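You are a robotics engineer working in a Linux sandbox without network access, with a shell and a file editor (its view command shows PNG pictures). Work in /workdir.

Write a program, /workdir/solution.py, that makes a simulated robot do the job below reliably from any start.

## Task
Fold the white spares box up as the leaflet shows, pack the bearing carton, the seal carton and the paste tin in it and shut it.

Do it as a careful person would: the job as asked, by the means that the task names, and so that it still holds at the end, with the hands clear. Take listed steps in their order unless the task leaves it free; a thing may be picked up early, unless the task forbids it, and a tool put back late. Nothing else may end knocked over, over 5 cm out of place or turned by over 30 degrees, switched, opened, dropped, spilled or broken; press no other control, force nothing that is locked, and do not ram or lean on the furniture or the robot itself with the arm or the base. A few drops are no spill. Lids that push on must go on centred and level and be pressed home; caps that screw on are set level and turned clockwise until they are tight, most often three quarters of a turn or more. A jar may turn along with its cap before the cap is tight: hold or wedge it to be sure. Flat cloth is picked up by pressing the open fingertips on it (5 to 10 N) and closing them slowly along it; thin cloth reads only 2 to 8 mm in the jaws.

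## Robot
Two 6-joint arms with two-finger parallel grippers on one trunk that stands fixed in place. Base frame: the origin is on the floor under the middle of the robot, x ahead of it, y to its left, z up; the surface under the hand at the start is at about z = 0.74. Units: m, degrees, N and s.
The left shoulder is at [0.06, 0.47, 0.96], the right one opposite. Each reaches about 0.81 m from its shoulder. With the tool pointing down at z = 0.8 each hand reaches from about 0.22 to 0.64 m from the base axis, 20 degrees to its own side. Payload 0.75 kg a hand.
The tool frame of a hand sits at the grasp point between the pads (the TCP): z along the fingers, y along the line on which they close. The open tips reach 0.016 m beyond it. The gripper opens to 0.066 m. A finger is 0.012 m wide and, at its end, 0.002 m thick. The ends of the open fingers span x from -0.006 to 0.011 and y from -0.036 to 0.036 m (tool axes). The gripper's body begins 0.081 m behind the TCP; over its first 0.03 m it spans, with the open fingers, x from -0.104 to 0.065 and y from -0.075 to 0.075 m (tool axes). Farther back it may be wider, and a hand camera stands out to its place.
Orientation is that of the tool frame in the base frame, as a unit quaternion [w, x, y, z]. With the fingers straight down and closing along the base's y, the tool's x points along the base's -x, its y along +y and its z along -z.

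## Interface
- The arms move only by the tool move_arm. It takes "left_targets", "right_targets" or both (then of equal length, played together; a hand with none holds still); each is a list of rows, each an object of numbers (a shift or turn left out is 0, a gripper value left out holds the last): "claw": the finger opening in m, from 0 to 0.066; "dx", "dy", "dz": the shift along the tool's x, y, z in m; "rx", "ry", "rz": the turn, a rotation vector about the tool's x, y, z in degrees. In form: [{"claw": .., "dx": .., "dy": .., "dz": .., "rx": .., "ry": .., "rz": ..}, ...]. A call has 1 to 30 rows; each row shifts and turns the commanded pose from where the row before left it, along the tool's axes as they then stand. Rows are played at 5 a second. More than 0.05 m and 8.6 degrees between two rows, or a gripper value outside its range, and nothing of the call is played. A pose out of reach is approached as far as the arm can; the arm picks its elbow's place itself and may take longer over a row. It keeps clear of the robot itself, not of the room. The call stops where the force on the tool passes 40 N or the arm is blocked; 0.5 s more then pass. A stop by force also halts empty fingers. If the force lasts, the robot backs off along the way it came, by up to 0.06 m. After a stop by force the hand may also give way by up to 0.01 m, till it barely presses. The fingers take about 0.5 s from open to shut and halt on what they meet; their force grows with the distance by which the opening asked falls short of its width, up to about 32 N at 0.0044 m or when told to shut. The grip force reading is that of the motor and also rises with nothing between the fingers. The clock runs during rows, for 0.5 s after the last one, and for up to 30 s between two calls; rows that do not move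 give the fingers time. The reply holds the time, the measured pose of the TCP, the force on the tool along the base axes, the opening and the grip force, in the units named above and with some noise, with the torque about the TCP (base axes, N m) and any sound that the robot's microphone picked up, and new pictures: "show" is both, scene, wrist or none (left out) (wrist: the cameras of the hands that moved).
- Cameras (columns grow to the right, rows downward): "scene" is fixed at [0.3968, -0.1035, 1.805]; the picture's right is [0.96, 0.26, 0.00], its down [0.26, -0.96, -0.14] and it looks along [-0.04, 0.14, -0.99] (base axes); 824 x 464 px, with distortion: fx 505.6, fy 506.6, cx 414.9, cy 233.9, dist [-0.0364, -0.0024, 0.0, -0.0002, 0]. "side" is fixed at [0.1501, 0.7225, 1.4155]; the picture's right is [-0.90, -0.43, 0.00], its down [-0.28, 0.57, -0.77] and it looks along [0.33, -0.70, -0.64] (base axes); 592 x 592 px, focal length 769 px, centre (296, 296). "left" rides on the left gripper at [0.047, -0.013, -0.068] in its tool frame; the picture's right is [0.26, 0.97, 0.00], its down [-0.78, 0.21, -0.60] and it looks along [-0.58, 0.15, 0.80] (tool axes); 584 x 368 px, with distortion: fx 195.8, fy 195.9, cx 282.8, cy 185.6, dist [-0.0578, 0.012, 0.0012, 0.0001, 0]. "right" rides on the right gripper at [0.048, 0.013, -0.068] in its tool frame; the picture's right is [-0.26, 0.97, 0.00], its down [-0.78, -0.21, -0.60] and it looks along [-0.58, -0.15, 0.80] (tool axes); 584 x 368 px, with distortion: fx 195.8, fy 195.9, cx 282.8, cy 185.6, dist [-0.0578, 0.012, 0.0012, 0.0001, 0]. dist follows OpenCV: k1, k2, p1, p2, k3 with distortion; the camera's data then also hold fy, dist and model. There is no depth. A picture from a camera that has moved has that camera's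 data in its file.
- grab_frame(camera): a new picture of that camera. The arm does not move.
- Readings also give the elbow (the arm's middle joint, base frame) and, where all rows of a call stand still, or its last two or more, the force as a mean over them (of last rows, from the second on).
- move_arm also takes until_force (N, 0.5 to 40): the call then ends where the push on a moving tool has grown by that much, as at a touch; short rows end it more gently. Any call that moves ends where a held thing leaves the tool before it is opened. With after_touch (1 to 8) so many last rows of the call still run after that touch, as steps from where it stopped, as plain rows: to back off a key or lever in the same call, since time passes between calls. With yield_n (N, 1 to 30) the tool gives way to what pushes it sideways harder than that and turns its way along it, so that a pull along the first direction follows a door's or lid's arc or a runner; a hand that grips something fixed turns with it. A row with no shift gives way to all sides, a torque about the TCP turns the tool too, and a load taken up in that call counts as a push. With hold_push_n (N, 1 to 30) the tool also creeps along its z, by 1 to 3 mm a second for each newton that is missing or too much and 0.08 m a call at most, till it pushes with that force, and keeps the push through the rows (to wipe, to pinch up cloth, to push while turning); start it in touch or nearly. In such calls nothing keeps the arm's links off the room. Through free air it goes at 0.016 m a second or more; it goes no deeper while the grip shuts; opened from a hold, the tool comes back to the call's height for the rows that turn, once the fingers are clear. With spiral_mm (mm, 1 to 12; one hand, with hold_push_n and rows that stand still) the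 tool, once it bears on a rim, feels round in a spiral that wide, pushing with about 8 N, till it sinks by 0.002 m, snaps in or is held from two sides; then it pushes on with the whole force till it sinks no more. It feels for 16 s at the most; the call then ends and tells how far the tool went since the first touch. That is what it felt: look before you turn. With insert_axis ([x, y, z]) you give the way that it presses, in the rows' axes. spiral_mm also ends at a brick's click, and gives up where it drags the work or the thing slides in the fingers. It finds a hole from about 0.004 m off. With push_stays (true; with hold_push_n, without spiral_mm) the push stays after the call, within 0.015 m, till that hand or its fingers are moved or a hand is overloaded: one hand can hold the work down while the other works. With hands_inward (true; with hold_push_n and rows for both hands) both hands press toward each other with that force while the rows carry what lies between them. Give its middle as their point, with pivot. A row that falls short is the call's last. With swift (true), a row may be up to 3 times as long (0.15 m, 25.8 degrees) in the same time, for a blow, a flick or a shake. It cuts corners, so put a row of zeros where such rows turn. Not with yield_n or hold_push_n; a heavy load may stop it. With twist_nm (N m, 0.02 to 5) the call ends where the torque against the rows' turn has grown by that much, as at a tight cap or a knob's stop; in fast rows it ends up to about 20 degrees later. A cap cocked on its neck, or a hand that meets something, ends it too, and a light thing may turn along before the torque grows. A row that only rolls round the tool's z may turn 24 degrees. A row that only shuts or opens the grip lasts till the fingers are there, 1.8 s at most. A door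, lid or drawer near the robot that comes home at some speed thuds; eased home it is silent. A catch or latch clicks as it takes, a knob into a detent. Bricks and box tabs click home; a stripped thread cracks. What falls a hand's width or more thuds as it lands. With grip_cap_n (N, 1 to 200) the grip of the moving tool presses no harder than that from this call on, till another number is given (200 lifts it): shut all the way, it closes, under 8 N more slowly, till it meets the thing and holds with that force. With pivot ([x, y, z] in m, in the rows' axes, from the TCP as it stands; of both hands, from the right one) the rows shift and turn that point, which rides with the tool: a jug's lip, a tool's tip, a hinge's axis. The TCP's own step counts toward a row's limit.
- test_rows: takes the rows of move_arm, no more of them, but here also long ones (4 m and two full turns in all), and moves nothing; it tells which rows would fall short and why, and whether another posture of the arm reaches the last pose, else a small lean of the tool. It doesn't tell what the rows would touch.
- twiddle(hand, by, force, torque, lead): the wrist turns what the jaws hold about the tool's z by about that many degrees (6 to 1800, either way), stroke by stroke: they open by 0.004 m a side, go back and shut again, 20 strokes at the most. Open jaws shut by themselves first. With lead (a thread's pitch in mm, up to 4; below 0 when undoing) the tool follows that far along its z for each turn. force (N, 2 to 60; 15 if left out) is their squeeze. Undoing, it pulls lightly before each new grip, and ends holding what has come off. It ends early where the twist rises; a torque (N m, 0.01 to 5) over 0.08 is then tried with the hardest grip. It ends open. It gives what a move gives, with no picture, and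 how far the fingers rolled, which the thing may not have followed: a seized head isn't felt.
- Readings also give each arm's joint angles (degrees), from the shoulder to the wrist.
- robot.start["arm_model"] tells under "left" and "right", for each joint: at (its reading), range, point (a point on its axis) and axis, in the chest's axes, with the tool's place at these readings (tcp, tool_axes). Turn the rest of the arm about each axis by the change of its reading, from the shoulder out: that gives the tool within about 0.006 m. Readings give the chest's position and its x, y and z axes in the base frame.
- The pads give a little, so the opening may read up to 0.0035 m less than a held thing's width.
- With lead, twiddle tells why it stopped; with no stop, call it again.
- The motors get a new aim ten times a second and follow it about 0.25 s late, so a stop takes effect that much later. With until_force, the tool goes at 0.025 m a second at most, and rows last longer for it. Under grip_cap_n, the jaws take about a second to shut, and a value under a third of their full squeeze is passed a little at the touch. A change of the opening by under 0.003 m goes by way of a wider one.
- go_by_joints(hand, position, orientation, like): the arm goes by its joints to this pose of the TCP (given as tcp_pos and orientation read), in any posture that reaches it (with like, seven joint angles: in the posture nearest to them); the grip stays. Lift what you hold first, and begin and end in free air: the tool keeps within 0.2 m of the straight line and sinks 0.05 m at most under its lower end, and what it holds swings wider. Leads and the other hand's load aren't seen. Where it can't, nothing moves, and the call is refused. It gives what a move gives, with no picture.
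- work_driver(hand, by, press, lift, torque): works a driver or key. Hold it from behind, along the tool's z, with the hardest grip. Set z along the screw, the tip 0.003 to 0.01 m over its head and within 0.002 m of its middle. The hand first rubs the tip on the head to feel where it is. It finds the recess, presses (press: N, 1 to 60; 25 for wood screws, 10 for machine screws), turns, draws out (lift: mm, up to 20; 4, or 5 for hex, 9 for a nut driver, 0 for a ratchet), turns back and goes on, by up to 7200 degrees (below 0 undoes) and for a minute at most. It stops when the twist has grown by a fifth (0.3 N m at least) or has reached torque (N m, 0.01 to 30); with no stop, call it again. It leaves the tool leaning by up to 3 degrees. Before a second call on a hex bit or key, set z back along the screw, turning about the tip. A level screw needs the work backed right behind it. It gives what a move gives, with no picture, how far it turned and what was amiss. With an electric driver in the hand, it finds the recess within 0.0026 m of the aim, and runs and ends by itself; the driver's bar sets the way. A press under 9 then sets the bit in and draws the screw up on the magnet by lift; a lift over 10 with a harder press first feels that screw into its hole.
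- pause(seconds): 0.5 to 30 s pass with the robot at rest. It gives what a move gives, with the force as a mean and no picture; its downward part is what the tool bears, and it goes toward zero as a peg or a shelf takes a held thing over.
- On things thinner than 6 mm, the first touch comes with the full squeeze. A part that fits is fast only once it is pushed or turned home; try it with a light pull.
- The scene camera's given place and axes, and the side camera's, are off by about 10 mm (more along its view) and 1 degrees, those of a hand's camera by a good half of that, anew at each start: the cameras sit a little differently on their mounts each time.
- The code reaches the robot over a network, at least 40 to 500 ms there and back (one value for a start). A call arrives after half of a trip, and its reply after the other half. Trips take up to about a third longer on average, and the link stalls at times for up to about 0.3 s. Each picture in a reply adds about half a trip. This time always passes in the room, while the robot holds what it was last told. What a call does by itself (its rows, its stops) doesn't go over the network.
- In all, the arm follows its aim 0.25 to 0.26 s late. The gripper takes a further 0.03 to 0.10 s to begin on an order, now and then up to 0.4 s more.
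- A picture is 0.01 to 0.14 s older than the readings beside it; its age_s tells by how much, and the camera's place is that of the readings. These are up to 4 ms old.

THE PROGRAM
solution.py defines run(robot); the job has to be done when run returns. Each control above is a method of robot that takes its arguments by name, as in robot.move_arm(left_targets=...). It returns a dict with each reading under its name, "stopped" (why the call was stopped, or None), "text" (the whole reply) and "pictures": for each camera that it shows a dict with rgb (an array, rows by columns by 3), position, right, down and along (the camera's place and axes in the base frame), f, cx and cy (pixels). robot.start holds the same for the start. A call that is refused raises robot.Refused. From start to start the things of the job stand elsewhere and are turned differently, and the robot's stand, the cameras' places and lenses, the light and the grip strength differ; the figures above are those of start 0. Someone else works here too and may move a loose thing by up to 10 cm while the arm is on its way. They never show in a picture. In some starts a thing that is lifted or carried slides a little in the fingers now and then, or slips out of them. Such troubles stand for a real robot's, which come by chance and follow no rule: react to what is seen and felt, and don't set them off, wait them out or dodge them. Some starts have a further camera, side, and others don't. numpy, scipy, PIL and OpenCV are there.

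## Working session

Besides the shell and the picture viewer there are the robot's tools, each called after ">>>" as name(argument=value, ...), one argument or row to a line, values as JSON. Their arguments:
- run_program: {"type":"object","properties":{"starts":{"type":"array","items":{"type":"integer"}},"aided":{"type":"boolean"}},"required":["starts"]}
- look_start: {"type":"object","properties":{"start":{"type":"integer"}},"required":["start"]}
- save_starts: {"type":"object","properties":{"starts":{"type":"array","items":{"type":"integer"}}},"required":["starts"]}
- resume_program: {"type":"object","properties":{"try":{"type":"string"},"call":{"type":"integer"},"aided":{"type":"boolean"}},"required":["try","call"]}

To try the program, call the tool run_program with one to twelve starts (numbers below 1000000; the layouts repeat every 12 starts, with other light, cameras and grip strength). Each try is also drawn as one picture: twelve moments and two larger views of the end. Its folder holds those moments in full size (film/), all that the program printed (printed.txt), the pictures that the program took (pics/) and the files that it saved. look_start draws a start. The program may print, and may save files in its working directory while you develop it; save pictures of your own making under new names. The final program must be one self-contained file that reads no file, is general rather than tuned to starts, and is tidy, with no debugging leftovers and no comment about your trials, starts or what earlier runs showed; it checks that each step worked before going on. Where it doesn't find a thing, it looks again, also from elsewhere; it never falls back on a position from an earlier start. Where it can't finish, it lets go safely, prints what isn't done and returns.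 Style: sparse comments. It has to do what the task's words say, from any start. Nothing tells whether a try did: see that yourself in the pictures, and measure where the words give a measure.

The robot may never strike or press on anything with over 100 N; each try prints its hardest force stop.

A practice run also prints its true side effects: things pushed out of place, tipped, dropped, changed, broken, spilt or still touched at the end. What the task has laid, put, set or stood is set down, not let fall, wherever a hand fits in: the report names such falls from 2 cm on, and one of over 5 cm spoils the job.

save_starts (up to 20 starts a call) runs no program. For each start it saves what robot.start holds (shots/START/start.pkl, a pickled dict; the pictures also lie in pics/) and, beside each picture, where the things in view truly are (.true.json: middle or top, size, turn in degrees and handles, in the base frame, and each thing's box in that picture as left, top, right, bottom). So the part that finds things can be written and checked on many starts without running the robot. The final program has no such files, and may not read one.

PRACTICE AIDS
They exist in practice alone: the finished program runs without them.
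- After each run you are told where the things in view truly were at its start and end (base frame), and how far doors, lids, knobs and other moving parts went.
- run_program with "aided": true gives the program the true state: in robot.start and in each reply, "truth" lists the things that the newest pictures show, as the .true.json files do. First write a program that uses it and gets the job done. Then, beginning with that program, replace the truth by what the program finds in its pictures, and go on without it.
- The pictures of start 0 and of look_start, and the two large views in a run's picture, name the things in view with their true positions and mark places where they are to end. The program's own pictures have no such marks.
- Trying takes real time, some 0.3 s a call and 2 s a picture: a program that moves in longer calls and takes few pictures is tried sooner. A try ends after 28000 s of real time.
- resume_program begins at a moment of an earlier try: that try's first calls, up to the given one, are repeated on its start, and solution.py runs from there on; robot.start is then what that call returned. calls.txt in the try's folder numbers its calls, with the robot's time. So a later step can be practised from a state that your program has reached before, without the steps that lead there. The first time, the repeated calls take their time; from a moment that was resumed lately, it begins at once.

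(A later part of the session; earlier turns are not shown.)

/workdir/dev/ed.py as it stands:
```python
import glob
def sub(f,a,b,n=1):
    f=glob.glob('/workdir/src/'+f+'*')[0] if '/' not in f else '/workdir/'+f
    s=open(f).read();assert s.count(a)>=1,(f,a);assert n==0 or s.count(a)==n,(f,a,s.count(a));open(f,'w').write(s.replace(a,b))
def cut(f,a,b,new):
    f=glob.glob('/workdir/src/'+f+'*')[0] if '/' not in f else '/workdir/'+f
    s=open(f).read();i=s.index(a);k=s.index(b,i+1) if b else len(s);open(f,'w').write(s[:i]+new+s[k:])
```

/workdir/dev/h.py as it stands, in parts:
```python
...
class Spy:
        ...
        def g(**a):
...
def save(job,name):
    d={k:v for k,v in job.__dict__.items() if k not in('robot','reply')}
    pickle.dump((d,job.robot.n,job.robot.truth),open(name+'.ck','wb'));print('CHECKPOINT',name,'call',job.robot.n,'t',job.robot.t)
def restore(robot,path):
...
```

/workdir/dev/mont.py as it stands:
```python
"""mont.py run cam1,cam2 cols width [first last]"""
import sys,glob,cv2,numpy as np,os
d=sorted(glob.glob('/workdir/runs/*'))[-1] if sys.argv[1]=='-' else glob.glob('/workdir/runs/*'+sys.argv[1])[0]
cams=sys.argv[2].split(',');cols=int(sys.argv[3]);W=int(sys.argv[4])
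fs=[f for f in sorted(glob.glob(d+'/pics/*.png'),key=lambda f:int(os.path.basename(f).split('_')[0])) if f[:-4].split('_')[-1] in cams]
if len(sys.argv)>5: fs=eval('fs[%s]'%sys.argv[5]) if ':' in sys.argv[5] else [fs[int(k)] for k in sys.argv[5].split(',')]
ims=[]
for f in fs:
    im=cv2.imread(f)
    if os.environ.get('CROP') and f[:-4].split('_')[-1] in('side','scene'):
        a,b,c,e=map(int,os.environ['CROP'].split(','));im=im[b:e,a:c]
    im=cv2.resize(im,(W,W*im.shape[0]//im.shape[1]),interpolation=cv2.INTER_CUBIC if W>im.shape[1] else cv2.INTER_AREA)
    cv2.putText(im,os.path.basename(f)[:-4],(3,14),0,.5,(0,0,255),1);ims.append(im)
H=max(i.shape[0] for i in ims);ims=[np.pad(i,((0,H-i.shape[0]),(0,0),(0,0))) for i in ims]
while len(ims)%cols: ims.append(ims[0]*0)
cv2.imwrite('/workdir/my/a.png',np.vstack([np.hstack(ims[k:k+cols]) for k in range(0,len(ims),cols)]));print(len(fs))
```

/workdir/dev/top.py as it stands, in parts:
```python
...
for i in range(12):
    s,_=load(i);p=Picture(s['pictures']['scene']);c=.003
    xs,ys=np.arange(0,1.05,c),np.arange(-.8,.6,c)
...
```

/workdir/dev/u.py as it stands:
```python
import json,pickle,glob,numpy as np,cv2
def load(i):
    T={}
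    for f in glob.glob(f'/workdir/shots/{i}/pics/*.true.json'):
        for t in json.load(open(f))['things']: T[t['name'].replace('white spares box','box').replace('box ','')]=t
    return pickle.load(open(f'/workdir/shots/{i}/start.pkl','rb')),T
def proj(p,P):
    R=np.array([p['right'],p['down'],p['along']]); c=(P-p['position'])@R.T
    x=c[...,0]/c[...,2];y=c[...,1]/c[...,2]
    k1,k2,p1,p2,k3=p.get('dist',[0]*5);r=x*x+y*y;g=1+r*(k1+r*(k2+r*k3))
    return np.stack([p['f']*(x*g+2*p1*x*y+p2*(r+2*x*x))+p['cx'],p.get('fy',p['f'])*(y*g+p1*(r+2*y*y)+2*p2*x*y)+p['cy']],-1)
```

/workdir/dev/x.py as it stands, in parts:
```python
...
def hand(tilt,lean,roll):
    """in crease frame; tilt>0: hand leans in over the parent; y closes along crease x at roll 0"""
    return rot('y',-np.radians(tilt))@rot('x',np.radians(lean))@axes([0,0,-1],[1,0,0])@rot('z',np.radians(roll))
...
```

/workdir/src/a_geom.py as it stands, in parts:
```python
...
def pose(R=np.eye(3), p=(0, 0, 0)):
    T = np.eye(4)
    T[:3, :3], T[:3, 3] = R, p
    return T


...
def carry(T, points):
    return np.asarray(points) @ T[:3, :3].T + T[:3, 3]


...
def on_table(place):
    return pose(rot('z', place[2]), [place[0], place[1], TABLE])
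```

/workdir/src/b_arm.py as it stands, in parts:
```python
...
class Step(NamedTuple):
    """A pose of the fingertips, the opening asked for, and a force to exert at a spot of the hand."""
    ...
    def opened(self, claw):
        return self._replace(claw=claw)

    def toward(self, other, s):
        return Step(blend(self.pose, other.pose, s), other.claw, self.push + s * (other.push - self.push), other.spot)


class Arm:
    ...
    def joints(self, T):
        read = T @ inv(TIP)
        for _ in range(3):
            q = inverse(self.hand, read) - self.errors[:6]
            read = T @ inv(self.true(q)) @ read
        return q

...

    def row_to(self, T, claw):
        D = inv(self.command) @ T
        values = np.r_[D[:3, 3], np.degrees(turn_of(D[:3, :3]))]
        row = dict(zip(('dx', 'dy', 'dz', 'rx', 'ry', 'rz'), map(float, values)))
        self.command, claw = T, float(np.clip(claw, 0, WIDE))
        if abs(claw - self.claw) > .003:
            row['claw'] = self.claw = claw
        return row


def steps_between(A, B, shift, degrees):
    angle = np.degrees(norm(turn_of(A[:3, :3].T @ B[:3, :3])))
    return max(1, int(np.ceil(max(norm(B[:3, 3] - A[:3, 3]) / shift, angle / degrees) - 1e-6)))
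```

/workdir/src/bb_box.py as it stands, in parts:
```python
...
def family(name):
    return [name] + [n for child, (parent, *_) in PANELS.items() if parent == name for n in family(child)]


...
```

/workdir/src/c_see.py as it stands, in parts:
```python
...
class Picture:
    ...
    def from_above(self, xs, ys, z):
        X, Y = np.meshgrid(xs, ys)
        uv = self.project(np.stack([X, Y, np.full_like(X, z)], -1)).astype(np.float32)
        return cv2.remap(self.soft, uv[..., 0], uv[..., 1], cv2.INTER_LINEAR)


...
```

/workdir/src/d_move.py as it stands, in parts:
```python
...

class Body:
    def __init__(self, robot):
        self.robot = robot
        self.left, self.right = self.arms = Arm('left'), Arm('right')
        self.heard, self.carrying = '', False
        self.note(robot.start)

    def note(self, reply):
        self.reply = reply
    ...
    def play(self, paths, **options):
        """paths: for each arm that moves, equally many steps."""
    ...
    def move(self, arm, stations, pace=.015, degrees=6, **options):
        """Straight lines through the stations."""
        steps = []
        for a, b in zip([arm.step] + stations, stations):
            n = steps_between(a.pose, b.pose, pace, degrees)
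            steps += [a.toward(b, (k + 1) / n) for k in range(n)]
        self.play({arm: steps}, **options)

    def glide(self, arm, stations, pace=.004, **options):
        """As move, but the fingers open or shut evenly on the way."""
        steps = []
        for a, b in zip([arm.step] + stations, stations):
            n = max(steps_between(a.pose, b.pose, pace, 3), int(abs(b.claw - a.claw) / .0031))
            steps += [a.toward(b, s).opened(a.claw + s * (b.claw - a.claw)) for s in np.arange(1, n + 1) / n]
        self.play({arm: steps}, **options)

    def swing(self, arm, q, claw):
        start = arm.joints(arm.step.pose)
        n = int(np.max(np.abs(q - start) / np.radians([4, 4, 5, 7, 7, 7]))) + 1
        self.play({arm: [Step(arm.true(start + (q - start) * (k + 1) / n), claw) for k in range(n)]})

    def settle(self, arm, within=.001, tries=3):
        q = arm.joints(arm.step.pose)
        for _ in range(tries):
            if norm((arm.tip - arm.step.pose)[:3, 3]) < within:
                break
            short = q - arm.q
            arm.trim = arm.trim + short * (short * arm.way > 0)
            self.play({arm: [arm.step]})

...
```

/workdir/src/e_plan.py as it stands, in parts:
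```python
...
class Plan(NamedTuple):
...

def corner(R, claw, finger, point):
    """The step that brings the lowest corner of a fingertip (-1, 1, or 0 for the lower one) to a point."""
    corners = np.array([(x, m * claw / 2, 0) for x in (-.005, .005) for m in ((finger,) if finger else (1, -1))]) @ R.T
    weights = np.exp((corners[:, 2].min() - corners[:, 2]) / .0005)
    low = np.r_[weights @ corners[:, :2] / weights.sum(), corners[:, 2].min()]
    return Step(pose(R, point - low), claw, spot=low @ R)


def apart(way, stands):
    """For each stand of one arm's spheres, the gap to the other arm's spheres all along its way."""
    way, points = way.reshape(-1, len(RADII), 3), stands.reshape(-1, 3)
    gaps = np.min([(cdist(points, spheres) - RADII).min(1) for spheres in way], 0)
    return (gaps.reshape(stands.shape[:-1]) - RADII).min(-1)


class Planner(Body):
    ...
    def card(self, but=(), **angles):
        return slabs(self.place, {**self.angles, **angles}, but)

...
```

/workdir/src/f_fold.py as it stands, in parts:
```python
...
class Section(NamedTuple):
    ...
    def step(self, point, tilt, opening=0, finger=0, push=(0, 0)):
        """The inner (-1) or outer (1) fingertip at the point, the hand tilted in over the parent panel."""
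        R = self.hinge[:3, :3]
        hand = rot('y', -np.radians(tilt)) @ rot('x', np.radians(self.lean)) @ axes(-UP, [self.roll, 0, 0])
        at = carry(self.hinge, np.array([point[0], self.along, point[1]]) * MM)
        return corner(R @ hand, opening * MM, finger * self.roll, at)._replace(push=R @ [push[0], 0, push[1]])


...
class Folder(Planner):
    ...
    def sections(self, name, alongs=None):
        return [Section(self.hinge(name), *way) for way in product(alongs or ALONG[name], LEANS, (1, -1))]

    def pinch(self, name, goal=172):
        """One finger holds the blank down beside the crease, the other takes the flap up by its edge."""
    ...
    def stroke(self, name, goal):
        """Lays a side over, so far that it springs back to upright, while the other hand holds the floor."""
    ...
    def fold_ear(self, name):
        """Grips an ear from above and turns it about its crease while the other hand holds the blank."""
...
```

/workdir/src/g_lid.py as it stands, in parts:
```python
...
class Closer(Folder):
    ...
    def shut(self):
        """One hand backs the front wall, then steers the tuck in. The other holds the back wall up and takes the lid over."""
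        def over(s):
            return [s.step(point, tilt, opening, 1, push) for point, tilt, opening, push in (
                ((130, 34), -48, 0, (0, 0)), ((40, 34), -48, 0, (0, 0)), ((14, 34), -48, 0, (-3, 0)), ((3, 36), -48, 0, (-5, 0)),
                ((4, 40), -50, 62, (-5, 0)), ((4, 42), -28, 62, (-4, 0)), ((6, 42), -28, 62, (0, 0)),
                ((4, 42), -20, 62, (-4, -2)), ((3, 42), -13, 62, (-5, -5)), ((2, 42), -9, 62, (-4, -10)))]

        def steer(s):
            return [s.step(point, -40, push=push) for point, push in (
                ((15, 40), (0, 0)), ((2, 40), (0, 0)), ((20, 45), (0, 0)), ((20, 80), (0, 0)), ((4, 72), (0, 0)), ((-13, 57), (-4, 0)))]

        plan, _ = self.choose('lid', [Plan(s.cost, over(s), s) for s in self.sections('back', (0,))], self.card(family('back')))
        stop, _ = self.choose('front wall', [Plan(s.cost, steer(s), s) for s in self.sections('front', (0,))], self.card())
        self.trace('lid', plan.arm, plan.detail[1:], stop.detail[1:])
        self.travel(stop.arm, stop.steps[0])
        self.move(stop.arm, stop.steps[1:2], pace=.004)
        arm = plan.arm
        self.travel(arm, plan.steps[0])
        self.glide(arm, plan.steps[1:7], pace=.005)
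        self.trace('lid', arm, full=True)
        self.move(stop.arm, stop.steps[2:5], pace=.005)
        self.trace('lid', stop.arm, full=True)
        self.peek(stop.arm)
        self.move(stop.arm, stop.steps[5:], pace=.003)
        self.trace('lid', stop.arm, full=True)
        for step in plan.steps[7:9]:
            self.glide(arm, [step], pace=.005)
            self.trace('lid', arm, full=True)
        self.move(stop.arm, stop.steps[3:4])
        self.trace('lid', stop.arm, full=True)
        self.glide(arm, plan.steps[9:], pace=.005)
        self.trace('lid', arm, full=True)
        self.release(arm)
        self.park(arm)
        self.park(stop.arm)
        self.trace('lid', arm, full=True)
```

```bash
cd /workdir; PYTHONPATH=dev python3 - <<'E'
from ed import *
cut('d_',"    def glide(self","    def swing(",'''    def glide(self, arm, stations, pace=.004, **options):
        """As move, but the fingers open or shut evenly on the way."""
        self.play({arm: evenly([arm.step] + stations, pace)}, **options)

    def track(self, arm, stations, pace=.004):
        """As glide, but bit by bit, making up for what the joints lag."""
        steps = evenly([arm.step] + stations, pace)
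        for k in range(0, len(steps), 4):
            self.play({arm: steps[k:k + 4]})
            arm.make_up(.7)
        self.settle(arm, .002, 2)

''')
cut('d_',"        q = arm.joints(arm.step.pose)\n        for _ in range(tries)","            self.play({arm: [arm.step]})",'''        for _ in range(tries):
            if norm((arm.tip - arm.step.pose)[:3, 3]) < within:
                break
            arm.make_up()
''')
sub('d_',"class Body:",'''def evenly(stations, pace):
    steps = []
    for a, b in zip(stations, stations[1:]):
        n = max(steps_between(a.pose, b.pose, pace, 3), int(abs(b.claw - a.claw) / .0031))
        steps += [a.toward(b, s).opened(a.claw + s * (b.claw - a.claw)) for s in np.arange(1, n + 1) / n]
    return steps


class Body:''')
sub('b_',"    def row_to(",'''    def make_up(self, share=1.):
        short = self.joints(self.step.pose) - self.q
        self.trim = np.clip(self.trim + share * short * ((short * self.way > 0) | (short * self.trim < 0)), -.016, .016)

    def row_to(''')
cut('g_',"                ((130, 34)","        def steer",'''                ((130, 36), -50, 0, (0, 0)), ((45, 36), -55, 0, (0, 0)), ((14, 39), -62, 0, (-3, 0)), ((2, 39), -62, 0, (-6, 0)),
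                ((6, 40), -62, 13, (-6, 0)), ((3, 40), -62, 30, (-6, 0)), ((3, 41), -56, 62, (-6, 0)), ((3, 42), -28, 62, (-5, 0)), ((5, 42), -28, 62, (0, 0)),
                ((4, 42), -20, 62, (-4, -2)), ((3, 42), -13, 62, (-5, -5)), ((2, 42), -9, 62, (-4, -10)))]

''')
sub('g_',"""        self.glide(arm, plan.steps[1:7], pace=.005)
        self.trace('lid', arm, full=True)
""","""        self.move(arm, plan.steps[1:2])
        for part in (plan.steps[2:4], plan.steps[4:7], plan.steps[7:9]):
            self.track(arm, part)
            self.trace('lid', arm, full=True)
""")
sub('g_',"""        self.move(stop.arm, stop.steps[5:], pace=.003)""","""        self.track(stop.arm, stop.steps[5:], pace=.003)""")
sub('g_',"""        for step in plan.steps[7:9]:
            self.glide(arm, [step], pace=.005)""","""        for step in plan.steps[9:11]:
            self.track(arm, [step])""")
sub('g_',"plan.steps[9:], pace","plan.steps[11:], pace")
E
cat > solution.py <<'E'
import sys; sys.path.insert(0,'/workdir/dev')
from h import *
def run(robot):
    j=restore(robot,'040_start4/raised')
    j.shut()
    save(j,'shut')
E
N=300 python3 dev/dry.py 2>&1 | grep -E 'ear|lid|Error|Failed' | cut -c1-150 | head -20; rm -f *.ck
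```

```text
719 lid right [ 0  0 -1] [0 0 1]: 
```

>>> resume_program(
  try="040_start4",
  call=717,
  aided=true,
)

```text
start 4: the program crashed; ended at 1547 s after 25 calls; force stops 1, the hardest at 40 N; side effects: spares box back is still touched; spares box front is still touched; spares box flap is still touched; picture: runs/041_start4/film.png
truly, at the start (base frame, m): white spares box middle [0.407, -0.038, 0.741], turned -168.0 degrees; bearing carton middle [0.426, 0.224, 0.749], turned -112.0 degrees; white spares box inside top [0.408, -0.04, 0.743], turned -168.0 degrees; seal carton middle [0.584, 0.336, 0.749], turned 152.0 degrees; paste tin middle [0.33, 0.27, 0.749], turned -89.0 degrees; white spares box right side middle [0.297, -0.061, 0.741], turned to 0.0 degrees (shut 90.0, open 0.0); white spares box right front ear middle [0.276, 0.044, 0.741], turned to -0.0 degrees (shut 90.0, open 0.0); white spares box front wall middle [0.385, 0.067, 0.741], turned to -0.0 degrees (shut 90.0, open 0.0); white spares box right back ear middle [0.319, -0.165, 0.741], turned to 0.0 degrees (shut 90.0, open 0.0); white spares box wall top middle [0.379, 0.095, 0.741], turned to -0.0 degrees (shut 90.0, open 0.0); white spares box inner wall middle [0.374, 0.123, 0.741], turned to -0.0 degrees (shut 90.0, open 0.0); white spares box back wall middle [0.429, -0.143, 0.741], turned to -0.0 degrees (shut 90.0, open 0.0); white spares box left side middle [0.517, -0.015, 0.741], turned to 0.0 degrees (shut 90.0, open 0.0); white spares box left front ear middle [0.495, 0.09, 0.741], turned to -0.0 degrees (shut 90.0, open 0.0); white spares box right lid wing middle [0.351, -0.267, 0.741], turned to 0.0 degrees (shut 90.0, open 0.0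); white spares box left back ear middle [0.539, -0.119, 0.741], turned to 0.0 degrees (shut 90.0, open 0.0)
truly, at the end (base frame, m): white spares box middle [0.437, 0.008, 0.778], turned -177.0 degrees; bearing carton middle [0.426, 0.224, 0.749], turned -112.0 degrees; white spares box inside top [0.437, 0.007, 0.78], turned -177.0 degrees; seal carton middle [0.584, 0.336, 0.749], turned 152.0 degrees; paste tin middle [0.33, 0.27, 0.749], turned -89.0 degrees; white spares box wall top middle [0.433, 0.1, 0.789], turned to 83.9 degrees (shut 90.0, open 0.0); white spares box front wall middle [0.433, 0.092, 0.764], turned to 90.5 degrees (shut 90.0, open 0.0); white spares box back wall middle [0.44, -0.053, 0.838], turned to 90.9 degrees (shut 90.0, open 0.0); white spares box inner wall middle [0.434, 0.086, 0.768], turned to 95.2 degrees (shut 90.0, open 0.0); white spares box left back ear middle [0.498, -0.043, 0.833], turned to 101.9 degrees (shut 90.0, open 0.0); white spares box left side middle [0.523, 0.023, 0.801], turned to 91.1 degrees (shut 90.0, open 0.0); white spares box lid middle [0.437, 0.026, 0.897], turned to 33.5 degrees (shut 90.0, open 0.0); white spares box right side middle [0.35, 0.015, 0.801], turned to 90.1 degrees (shut 90.0, open 0.0); white spares box lid flap middle [0.432, 0.108, 0.92], turned to 70.2 degrees (shut 90.0, open 0.0); white spares box left lid wing middle [0.517, 0.042, 0.881], turned to 91.8 degrees (shut 90.0, open 0.0); white spares box right lid wing middle [0.356, 0.034, 0.882], turned to 97.0 degrees (shut 90.0, open 0.0)
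truly, parts that move: white spares box right side turns from 90 (shut) to 0 (open) degrees: 0 at the start, 0 to 90.3 on the way, 90.1 at the end; white spares box right front ear turns from 90 (shut) to 0 (open) degrees: -0 at the start, -0 to -0 on the way, -0 at the end; white spares box front wall turns from 90 (shut) to 0 (open) degrees: -0 at the start, -0 to 90.6 on the way, 90.5 at the end; white spares box right back ear turns from 90 (shut) to 0 (open) degrees: 0 at the start, 0 to 164 on the way, 102.7 at the end; white spares box wall top turns from 90 (shut) to 0 (open) degrees: -0 at the start, -0 to 86.3 on the way, 83.9 at the end; white spares box inner wall turns from 90 (shut) to 0 (open) degrees: -0 at the start, -0 to 95.2 on the way, 95.2 at the end; white spares box back wall turns from 90 (shut) to 0 (open) degrees: -0 at the start, -7.5 to 91.4 on the way, 90.9 at the end; white spares box left side turns from 90 (shut) to 0 (open) degrees: 0 at the start, 0 to 91.5 on the way, 91.1 at the end
Traceback (most recent call last):
  File "solution.py", line 5, in run
    j.shut()
    ~~~~~~^^
  File "/workdir/src/g_lid.py", line 72, in shut
    self.track(arm, part)
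    ~~~~~~~~~~^^^^^^^^^^^
  File "/workdir/src/d_move.py", line 77, in track
    self.play({arm: steps[k:k + 4]})
    ~~~~~~~~~^^^^^^^^^^^^^^^^^^^^^^^
  File "/workdir/src/d_move.py", line 55, in play
    raise Stopped('an arm was ' + stopped)
h.Stopped: an arm was stopped in row 4 (right hand): the force on the tool passed its limit at 40 N (the readings are from after the stop); the commanded pose is now the measured one
```

```bash
cd /workdir && dev/m
```

```text
== /workdir/runs/041_start4
-> shift [ 0 -0 0] 720 box 417,-4,1 0 t0 Ebn?=95 Ebf?=94 B?=29 L=31 Wn=97 Wf=91 K=74
720 lid right [ 0 0 -1] [0 0 1]: 
732 box 418,-2,1 0 t0 Ebn=94 Ebf=94 B=90 L=37 Wn=97 Wf=91 K=74 | err [ 1. 3. -2] op 0 g 15 F [-3. -7. 2.]
740 box 427,2,37 0 t26 Ebn=112 Ebf=112 B=91 L=31 Wn?=97 Wf=91 K=73 | err [10 -1 10. ] op 61 g 0 F [ 2. -20. 4.]
 [742] stopped in row 4 (right hand): the force on the tool passed its limit at 40 N (the readings are from after the stop)
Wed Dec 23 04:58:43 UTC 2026
```

```bash
cd /workdir; PYTHONPATH=dev python3 - <<'E'
from ed import *
cut('e_',"def corner(","def apart",'''def corner(R, claw, finger, point, toward=-UP):
    """The step that brings the leading corner of a fingertip (-1, 1, or 0 for either) to a point."""
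    corners = np.array([(x, m * claw / 2, 0) for x in (-.005, .005) for m in ((finger,) if finger else (1, -1))]) @ R.T
    behind = (corners @ toward).max() - corners @ toward
    weights = np.exp(-behind / .0005)
    lead = weights @ (corners + behind[:, None] * toward) / weights.sum()
    return Step(pose(R, point - lead), claw, spot=lead @ R)


''')
cut('g_',"        def over(s)","        def steer",'''        def over(m):
            B = on_table(self.place)
            return [corner(B[:3, :3] @ aim(azimuth, lean, roll + 90 * m), .062, m, carry(B, np.array([0, -83 - back, z]) * MM),
                           B[:3, 1])._replace(push=push * B[:3, 1] - down * UP)
                    for back, z, azimuth, lean, roll, push, down in (
                (130, 41, 72, 50, -90, 0, 0), (45, 41, 72, 50, -90, 0, 0), (12, 41, 72, 50, -90, 3, 0), (0, 41, 72, 50, -90, 6, 0),
                (0, 41, 72, 52, -55, 6, 0), (0, 40, 90, 52, 0, 6, 0), (0, 40, 90, 31, 0, 5, 0), (3, 40, 90, 31, 0, 0, 0),
                (2, 40, 90, 23, 0, 4, 2), (1, 40, 90, 17, 0, 5, 5), (0, 40, 90, 13, 0, 4, 10))]

''')
sub('g_',"[Plan(s.cost, over(s), s) for s in self.sections('back', (0,))], self.card(family('back')))\n        stop","[Plan(0, over(m), (0, m)) for m in (1, -1)], self.card(family('back')))\n        stop")
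sub('g_',"(plan.steps[2:4], plan.steps[4:7], plan.steps[7:9])","(plan.steps[2:4], plan.steps[4:6], plan.steps[6:8])")
sub('g_',"plan.steps[9:11]","plan.steps[8:10]")
sub('g_',"plan.steps[11:], pace","plan.steps[10:], pace")
E
python3 - <<'E'
import sys;sys.path.insert(0,'/workdir/dev')
from h import *
for m in(1,-1):
  for a,l,r in((72,50,-90),(72,52,-55),(90,52,0),(90,31,0),(90,13,0)): R=aim(a,l,r+90*m);print(m,-m*R[:,1]*62,R[:,0])
E
N=300 python3 dev/dry.py 2>&1 | grep -E 'ear|lid|Error|Failed' | cut -c1-150 | head -20; rm -f *.ck
```

```text
1 [ 59.  -19.2  -0. ] [-0.2 -0.6 -0.8]
1 [ 41.5 -36.5 -28. ] [-0.7 -0.3 -0.6]
1 [  0.  -38.2 -48.9] [-1.  0. -0.]
1 [  0.  -53.1 -31.9] [-1.  0. -0.]
1 [  0.  -60.4 -13.9] [-1.  0. -0.]
-1 [ 59.  -19.2  -0. ] [0.2 0.6 0.8]
-1 [ 41.5 -36.5 -28. ] [0.7 0.3 0.6]
-1 [ -0.  -38.2 -48.9] [ 1. -0. -0.]
-1 [ -0.  -53.1 -31.9] [ 1. -0. -0.]
-1 [ -0.  -60.4 -13.9] [ 1. -0. -0.]
719 lid right [1] [0 0 1]: 
```

```bash
cd /workdir && PYTHONPATH=dev python3 - <<'E'
from ed import *
sub('g_',"aim(azimuth, lean, roll + 90 * m)","aim(azimuth, lean, 90 * (m - 1) - roll)")
cut('g_',"                (130, 41","        def steer",'''                (130, 41, 72, 50, 0, 0, 0), (45, 41, 72, 50, 0, 0, 0), (12, 41, 72, 50, 0, 3, 0), (0, 41, 72, 50, 0, 6, 0),
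                (0, 41, 72, 52, 35, 6, 0), (0, 40, 90, 52, 90, 6, 0), (0, 40, 90, 31, 90, 5, 0), (3, 40, 90, 31, 90, 0, 0),
                (2, 40, 90, 23, 90, 4, 2), (1, 40, 90, 17, 90, 5, 5), (0, 40, 90, 13, 90, 4, 10))]

''')
E
N=300 python3 dev/dry.py 2>&1 | grep -E 'ear|lid|Error|Failed' | cut -c1-150 | head -20; rm -f *.ck
```

```text
719 lid right [-1] [0 0 1]: 
```

>>> resume_program(
  try="040_start4",
  call=717,
  aided=true,
)

```text
start 4: the program ran to its end; ended at 1588 s after 59 calls; force stops 0; side effects: none; picture: runs/042_start4/film.png
truly, at the start (base frame, m): white spares box middle [0.407, -0.038, 0.741], turned -168.0 degrees; bearing carton middle [0.426, 0.224, 0.749], turned -112.0 degrees; white spares box inside top [0.408, -0.04, 0.743], turned -168.0 degrees; seal carton middle [0.584, 0.336, 0.749], turned 152.0 degrees; paste tin middle [0.33, 0.27, 0.749], turned -89.0 degrees; white spares box right side middle [0.297, -0.061, 0.741], turned to 0.0 degrees (shut 90.0, open 0.0); white spares box right front ear middle [0.276, 0.044, 0.741], turned to -0.0 degrees (shut 90.0, open 0.0); white spares box front wall middle [0.385, 0.067, 0.741], turned to -0.0 degrees (shut 90.0, open 0.0); white spares box right back ear middle [0.319, -0.165, 0.741], turned to 0.0 degrees (shut 90.0, open 0.0); white spares box wall top middle [0.379, 0.095, 0.741], turned to -0.0 degrees (shut 90.0, open 0.0); white spares box inner wall middle [0.374, 0.123, 0.741], turned to -0.0 degrees (shut 90.0, open 0.0); white spares box back wall middle [0.429, -0.143, 0.741], turned to -0.0 degrees (shut 90.0, open 0.0); white spares box left side middle [0.517, -0.015, 0.741], turned to 0.0 degrees (shut 90.0, open 0.0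); white spares box left front ear middle [0.495, 0.09, 0.741], turned to -0.0 degrees (shut 90.0, open 0.0); white spares box right lid wing middle [0.351, -0.267, 0.741], turned to 0.0 degrees (shut 90.0, open 0.0); white spares box left back ear middle [0.539, -0.119, 0.741], turned to 0.0 degrees (shut 90.0, open 0.0)
truly, at the end (base frame, m): white spares box middle [0.387, 0.0, 0.741], turned -180.0 degrees; bearing carton middle [0.426, 0.224, 0.749], turned -112.0 degrees; white spares box inside top [0.387, -0.002, 0.743], turned -180.0 degrees; seal carton middle [0.584, 0.336, 0.749], turned 152.0 degrees; paste tin middle [0.33, 0.27, 0.749], turned -89.0 degrees; push cap middle [0.4, -0.555, 0.746], turned -90.0 degrees; bumper roller middle [0.355, -0.63, 0.749], turned -90.0 degrees; push cap middle [0.49, -0.555, 0.746], turned -90.0 degrees; axle nut middle [0.445, -0.615, 0.747], turned -90.0 degrees; axle spacer middle [0.355, -0.705, 0.744], turned -90.0 degrees; sealed bearing middle [0.445, -0.69, 0.744], turned -90.0 degrees; drive wheel middle [0.56, -0.65, 0.761], turned -90.0 degrees; white spares box wall top middle [0.386, 0.079, 0.793], turned to 84.2 degrees (shut 90.0, open 0.0)
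truly, parts that move: white spares box right side turns from 90 (shut) to 0 (open) degrees: 0 at the start, 0 to 90.2 on the way, 90 at the end; white spares box right front ear turns from 90 (shut) to 0 (open) degrees: -0 at the start, -0 to -0 on the way, -0 at the end; white spares box front wall turns from 90 (shut) to 0 (open) degrees: -0 at the start, -0 to 90.5 on the way, 89.5 at the end; white spares box right back ear turns from 90 (shut) to 0 (open) degrees: 0 at the start, 0 to 110.5 on the way, 93.3 at the end; white spares box wall top turns from 90 (shut) to 0 (open) degrees: -0 at the start, -0 to 84.8 on the way, 84.2 at the end; white spares box inner wall turns from 90 (shut) to 0 (open) degrees: -0 at the start, -0 to 94.9 on the way, 94.9 at the end; white spares box back wall turns from 90 (shut) to 0 (open) degrees: -0 at the start, -0 to 91.2 on the way, 88 at the end; white spares box left side turns from 90 (shut) to 0 (open) degrees: 0 at the start, 0 to 91.3 on the way, 91.1 at the end
```

```bash
cd /workdir && dev/m
```

```text
== /workdir/runs/042_start4
-> shift [ 0 -0 0] 720 box 417,-4,1 0 t0 Ebn?=95 Ebf?=94 B?=29 L=31 Wn=97 Wf=91 K=74
720 lid right [-1] [0 0 1]: 
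732 box 418,-4,7 -1 t4 Ebn=95 Ebf=94 B=90 L=33 Wn?=97 Wf=91 K=74 | err [ 0 2 -2. ] op 61 g 0 F [-5. -9. 3.]
744 box 392,-2,4 0 t1 Ebn=96 Ebf=96 B=90 L=46 Wn=97 Wf=91 K=74 | err [-1 3 0] op 62 g 1 F [-5. -8. 2.]
748 box 393,-4,1 0 t0 Ebn=95 Ebf=94 B=90 L=67 Wn=97 Wf=91 K=74 | err [ 0 -0 0] op 61 g 0 F [-2. -2. 5.]
750 box 393,-4,1 0 t0 Ebn=95 Ebf=94 B=90 L=68 Wn=97 Wf=91 K=76 | err [ 0 0 -1] op 0 g 17 F [-8. 7. 4.]
756 box 392,-5,1 0 t0 Ebn=95 Ebf=94 B=88 L=72 Wn=97 Wf=91 K=105 | err [-0 -3 0] op 0 g 16 F [-8. 8. 2.]
760 box 392,-2,1 0 t0 Ebn=95 Ebf=94 B=89 L=76 Wn=97 Wf=91 K=114 | err [1 1 2. ] op 61 g 0 F [-5. -8. 4.]
764 box 393,-1,1 0 t0 Ebn=95 Ebf=94 B=90 L=78 Wn=96 Wf=91 K=118 | err [1 2 4] op 60 g 0 F [ -5. -13. 17.]
766 box 387,0,1 0 t0 Ebn=95 Ebf=94 B=90 L=91 Wn=96 Wf=91 K=88 | err [ 0 -0 -0] op 0 g 17 F [ 9. -7. -6.]
768 box 387,0,1 0 t0 Ebn=95 Ebf=94 B=90 L=91 Wn=96 Wf=91 K=88 | err [-4 2 -4] op 61 g 0 F [ -9. -12. 15.]
776 box 387,0,1 0 t0 Ebn?=93 Ebf?=93 B?=88 L?=92 Wn?=96 Wf?=91 K?=87 | err [ 0. -1 1. ] op 65 g 0 F [-1. -1. -2.]
CHECKPOINT shut call 776 t 1587
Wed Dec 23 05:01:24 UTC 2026
```

```bash
cd /workdir; cp -r src /tmp/src_042; CROP=100,130,400,400 python3 dev/mont.py - side 5 300 -10:
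```

```text
10
```

View /workdir/my/a.png

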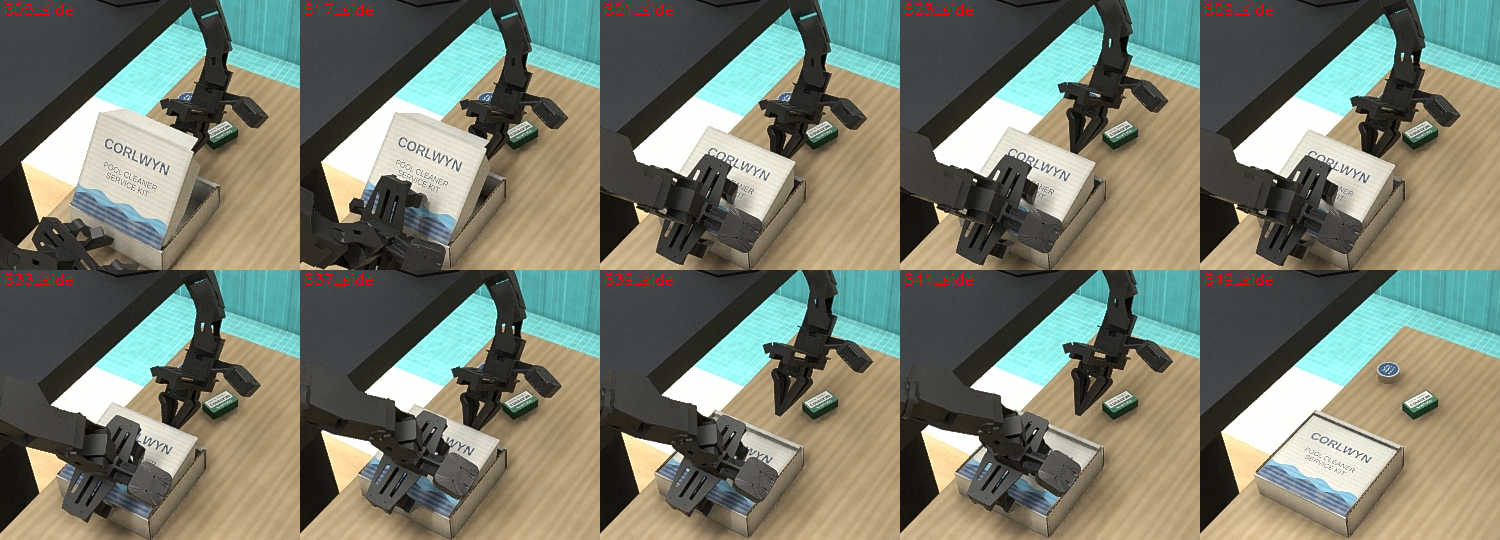

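```bash
cd /workdir && cat dev/top.py dev/u.py; python3 - <<'E'
import sys;sys.path.insert(0,'dev')
from h import *
from u import load
ims=[]
for i in range(12):
    s,t=load(i);p=Picture(s['pictures']['scene'])
    xs,ys=np.arange(0.05,.95,.0035),np.arange(-.8,.6,.0035)
    v=p.from_above(xs,ys,TABLE).astype(np.uint8).transpose(1,0,2)[::-1,::-1,::-1].copy()
    cv2.putText(v,'%d %s'%(i,'side' in s['pictures']),(3,14),0,.5,(0,0,255),1);ims.append(v)
    print(i,p.pose[:3,3].round(2).tolist(),p.rgb.shape,p.focal[0],[(np.round(s['pictures']['side']['position'],2).tolist())] if 'side' in s['pictures'] else '')
cv2.imwrite('my/a.png',np.vstack([np.hstack(ims[k:k+4]) for k in(0,4,8)]))
E
```

```text
from h import *
from u import load
ims=[]
for i in range(12):
    s,_=load(i);p=Picture(s['pictures']['scene']);c=.003
    xs,ys=np.arange(0,1.05,c),np.arange(-.8,.6,c)
    v=p.from_above(xs,ys,TABLE).astype(np.uint8).transpose(1,0,2)[::-1,::-1,::-1].copy()
    def px(x,y): return int((ys[-1]-y)/c),int((xs[-1]-x)/c)
    for x in np.arange(.2,1,.1): cv2.line(v,px(x,.6),px(x,-.8),(0,0,0) if round(x*10)!=5 else (255,0,0),1)
    cv2.line(v,px(0,0),px(1,0),(0,0,0),1)
    o=p.pose[:3,3]
    def down(q): q=np.array(q);return (o+(q-o)*(TABLE-o[2])/(q[2]-o[2]))[:2]
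    cv2.line(v,px(*down([.2,.6,.833])),px(*down([.2,-.6,.833])),(0,0,255),1)
    cv2.putText(v,str(i),(3,20),0,.7,(0,0,255),2);ims.append(v)
cv2.imwrite('/workdir/my/a.png',np.vstack([np.hstack(ims[k:k+4]) for k in(0,4,8)]))
import json,pickle,glob,numpy as np,cv2
def load(i):
    T={}
    for f in glob.glob(f'/workdir/shots/{i}/pics/*.true.json'):
        for t in json.load(open(f))['things']: T[t['name'].replace('white spares box','box').replace('box ','')]=t
    return pickle.load(open(f'/workdir/shots/{i}/start.pkl','rb')),T
def proj(p,P):
    R=np.array([p['right'],p['down'],p['along']]); c=(P-p['position'])@R.T
    x=c[...,0]/c[...,2];y=c[...,1]/c[...,2]
    k1,k2,p1,p2,k3=p.get('dist',[0]*5);r=x*x+y*y;g=1+r*(k1+r*(k2+r*k3))
    return np.stack([p['f']*(x*g+2*p1*x*y+p2*(r+2*x*x))+p['cx'],p.get('fy',p['f'])*(y*g+p1*(r+2*y*y)+2*p2*x*y)+p['cy']],-1)
0 [0.4, -0.1, 1.8] (464, 824, 3) 505.6 [[0.15, 0.72, 1.42]]
1 [0.27, -0.14, 1.74] (464, 824, 3) 482.7 [[0.04, -0.9, 2.2]]
2 [0.12, -0.09, 1.8] (464, 824, 3) 583.3 [[0.1, -0.73, 1.43]]
3 [0.22, 0.08, 1.83] (464, 824, 3) 416.6 [[0.76, -0.56, 1.59]]
4 [0.17, -0.06, 1.8] (464, 824, 3) 484.5 [[0.83, -0.52, 1.55]]
5 [0.22, -0.08, 1.75] (464, 824, 3) 576.0 [[0.48, -0.66, 1.43]]
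6 [0.6, 0.28, 1.75] (464, 824, 3) 546.3 [[-0.79, -1.13, 2.29]]
7 [0.55, 0.09, 1.77] (464, 824, 3) 478.4 [[0.07, 0.99, 1.54]]
8 [0.17, 0.24, 2.03] (464, 824, 3) 598.6 [[0.6, 1.0, 1.94]]
9 [0.25, 0.31, 1.77] (464, 824, 3) 461.5 [[0.14, -0.64, 1.42]]
10 [0.06, 0.28, 2.11] (464, 824, 3) 586.1 [[0.09, 1.72, 2.18]]
11 [0.11, -0.08, 1.69] (464, 824, 3) 598.6 [[0.44, 0.41, 1.43]]
```

View /workdir/my/a.png

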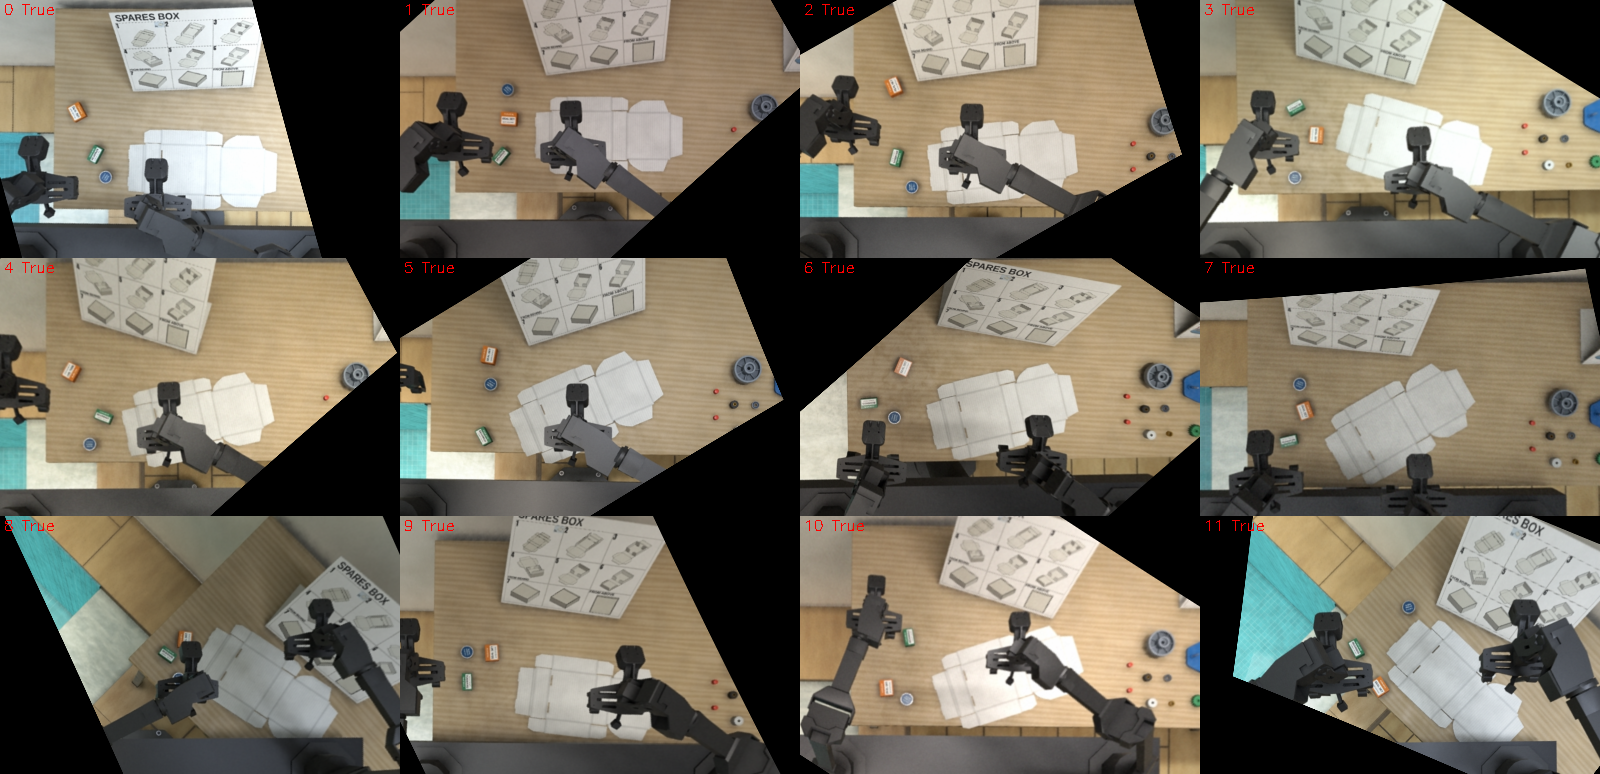

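```bash
cd /workdir && for d in runs/0{0,1}*; do echo -n "$(basename $d):$(ls $d/pics | grep -c scene.png)/$(ls $d/pics | grep -c png) "; done; echo; python3 - <<'E'
import sys;sys.path.insert(0,'dev')
from h import *
from u import load
s,T=load(8);print(list(T)); print({k:T[k] for k in T if 'carton' in k or 'tin' in k or 'leaf' in k})
ims=[]
for i in (8,11):
    s,t=load(i);ims.append(np.hstack([cv2.resize(s['pictures'][c]['rgb'],None,fx=400/s['pictures'][c]['rgb'].shape[0],fy=400/s['pictures'][c]['rgb'].shape[0]) for c in('scene','side')])[...,::-1])
cv2.imwrite('my/a.png',np.vstack(ims))
E
```

```text
002_start0:2/8 003_start0:2/33 003_start4:2/33 003_start6:2/33 004_start4:1/32 005_start4:3/20 006_start4:1/4 007_start4:1/4 008_start4:3/9 009_start4:2/7 010_start4:2/4 011_start4:1/1 012_start4:1/1 013_start4:3/5 014_start4:9/15 015_start4:7/11 016_start4:11/19 017_start4:5/11 018_start4:9/9 019_start4:5/11 
['box', 'bearing carton', 'inside', 'seal carton', 'paste tin', 'left side', 'back wall', 'left back ear', 'front wall', 'left front ear', 'leaflet', 'right side', 'wall top', 'right back ear', 'lid', 'left lid wing']
{'bearing carton': {'name': 'bearing carton', 'centre': [0.469, 0.014, 0.749], 'size': [0.058, 0.034, 0.019], 'yaw': -126.0, 'tilt': 0, 'foot_top_z': [0.74, 0.759], 'box': [217, 147, 250, 178]}, 'seal carton': {'name': 'seal carton', 'centre': [0.519, -0.046, 0.749], 'size': [0.056, 0.046, 0.018], 'yaw': -6.0, 'tilt': 0, 'foot_top_z': [0.74, 0.758], 'box': [190, 164, 217, 192]}, 'paste tin': {'name': 'paste tin', 'centre': [0.382, -0.023, 0.749], 'size': [0.044, 0.044, 0.019], 'yaw': 176.0, 'tilt': 0, 'foot_top_z': [0.74, 0.759], 'box': [206, 106, 232, 133]}, 'leaflet': {'name': 'box leaflet', 'centre': [0.504, -0.549, 0.873], 'size': [0.42, 0.193, 0.265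], 'yaw': -131.0, 'tilt': 0, 'foot_top_z': [0.74, 1.005], 'box': [-21, 119, 66, 185]}}
```

View /workdir/my/a.png

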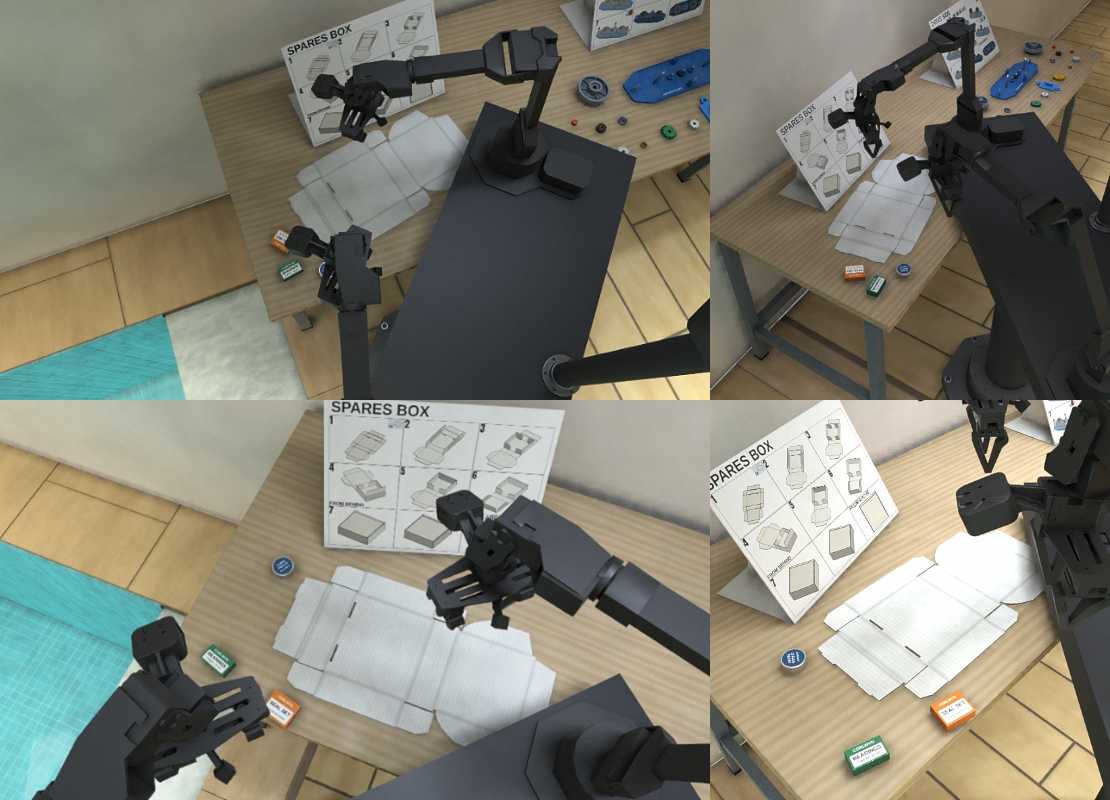

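```bash
cd /workdir && cat > dev/feas.py <<'E'
import sys;sys.path.insert(0,'/workdir/dev')
from h import *
from multiprocessing import Pool
class Got(Exception): pass
j=Job.__new__(Job);j.left,j.right=j.arms=Arm('left'),Arm('right');j.furniture=[];j.items={}
old=Job.choose
def ch(s,*a,**k):
    p,h=old(s,*a,**k);raise Got(p,h)
Job.choose=ch
S={'side+':88,'side-':88};E={**S,**{e+s:90 for e in('front ear','back ear') for s in'+-'}};F={**E,'front':90,'top':90,'inner':90};W={**F,'wing+':95,'wing-':95,'tuck':72}
e=lambda n:(n,{**S,**{k:30 for k in E if 'ear' in k}},lambda:j.fold_ear(n))
OPS=[('S+',{'side+':40},lambda:j.stroke('side+',165)),('S-',{'side-':40},lambda:j.stroke('side-',165)),e('front ear+'),e('front ear-'),e('back ear+'),e('back ear-'),('F',E,j.roll_front),
('W+',{**F,'wing+':60},lambda:j.pinch('wing+')),('W-',{**F,'wing-':60},lambda:j.pinch('wing-')),('L',W,j.lift_lid),('shut',{**W,'back':30,'lid':30},j.shut)]
def f(p):
    j.place=np.r_[p[:2],np.radians(p[2])];o=[]
    for n,a,op in OPS:
        j.angles=a
        try: op()
        except Got as g: pl,h=g.args;o.append('%s%-4d'%(pl.arm.hand[0],pl.cost+(h.cost if h else 0)+(169 if 'ear' in n else 40 if n[0]=='W' else 0)))
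        except Failed: o.append('--   ')
    return '%5.2f %5.2f %3d  '%p+''.join(o)
print(' '*17+''.join('%-5s'%(n if len(n)<5 else n[0]+n[-1]) for n,*_ in OPS));t=time.time()
for r in Pool(2).map(f,[(x,y,a) for a in eval(sys.argv[3]) for x in eval(sys.argv[1]) for y in eval(sys.argv[2])]): print(r)
print(time.time()-t)
E
OMP_NUM_THREADS=1 python3 dev/feas.py .38,.41,.44,.47 -.1,-.05,0 -12,0,12
```

```text
                 S+   S-   f+   f-   b+   b-   F    W+   W-   L    shut 
 0.38 -0.10 -12  r12  l15  --   l28  r15  r20  l67  r5   r0   r5   r5   
 0.38 -0.05 -12  r16  l12  l75  l20  r15  r20  l52  r4   r0   r8   r6   
 0.38  0.00 -12  r10  l12  l38  l20  r15  r20  l47  r0   r0   r9   --   
 0.41 -0.10 -12  r12  l16  --   l37  r15  r20  l64  r5   r0   r0   r2   
 0.41 -0.05 -12  r10  l10  --   l20  r15  r20  l52  r3   r0   r0   r3   
 0.41  0.00 -12  r15  l12  l54  l20  r27  r20  l46  r0   r0   r0   r4   
 0.44 -0.10 -12  r12  l19  --   l46  r17  r23  --   r5   r0   r0   r0   
 0.44 -0.05 -12  r10  l10  --   l20  r18  r20  l54  r3   r0   r0   r1   
 0.44  0.00 -12  r18  l12  l77  l20  r44  r20  l52  r0   r0   r0   r6   
 0.47 -0.10 -12  r14  l28  --   l59  r17  r23  --   r5   r0   r0   r0   
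 0.47 -0.05 -12  r15  l15  --   l27  r38  r20  l55  r2   r0   r0   r2   
 0.47  0.00 -12  r22  l10  --   l20  r63  r20  l52  r0   r0   r0   r7   
 0.38 -0.10   0  r16  l14  --   l32  r14  r20  l63  r6   r0   r0   r0   
 0.38 -0.05   0  r13  l10  l54  l20  r14  r20  l47  r5   r0   r0   r0   
 0.38  0.00   0  l15  l12  l25  l20  r25  r20  l49  r5   r0   r0   r0   
 0.41 -0.10   0  r13  l14  --   l39  r15  r20  --   r6   r0   r0   r0   
 0.41 -0.05   0  r13  l10  l78  l20  r15  r20  l50  r5   r0   r0   r0   
 0.41  0.00   0  l19  l12  l41  l20  r41  r20  l37  r5   r0   r0   r0   
 0.44 -0.10   0  r13  l20  --   l49  r16  r20  --   r6   r0   r0   r0   
 0.44 -0.05   0  r17  l13  --   l22  r31  r20  l56  r5   r0   r0   r0   
 0.44  0.00   0  l28  l10  l59  l20  r59  r20  l36  r4   r0   r0   r0   
 0.47 -0.10   0  r20  l21  --   l62  r30  r22  --   r6   r0   r0   r0   
 0.47 -0.05   0  r30  l15  --   l34  r51  r20  l70  r5   r0   r0   r0   
 0.47  0.00   0  l46  l10  l84  l20  r84  r20  l48  r5   r3   r0   r0   
 0.38 -0.10  12  r15  l15  l83  l39  r15  r20  l62  r13  r0   r0   r0   
 0.38 -0.05  12  r12  r14  l41  l20  r15  r20  l48  r8   r0   r0   r0   
 0.38  0.00  12  l10  r15  l15  l20  r38  r20  l38  r5   r0   r0   r0   
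 0.41 -0.10  12  r10  l15  --   l48  r15  r20  --   r13  r0   r0   r0   
 0.41 -0.05  12  r18  r14  l56  l20  r26  r20  l40  r9   r0   r0   r0   
 0.41  0.00  12  l15  r12  l27  l20  r54  r20  l34  r5   r4   r0   r0   
 0.44 -0.10  12  r17  r18  --   l58  r18  r20  --   r13  r0   r0   r0   
 0.44 -0.05  12  l26  l11  l82  l29  r43  r20  l56  r10  r7   r0   r0   
 0.44  0.00  12  l18  r12  l44  l20  r77  r20  l32  r6   r10  r0   r0   
 0.47 -0.10  12  r42  l19  --   l85  r40  r20  --   r15  r7   r0   r0   
 0.47 -0.05  12  l37  r13  --   l38  r63  r20  l72  r11  r14  r0   r0   
 0.47  0.00  12  l22  r10  l63  l20  --   r20  l40  r17  r16  r0   r0   
130.928884267807
```

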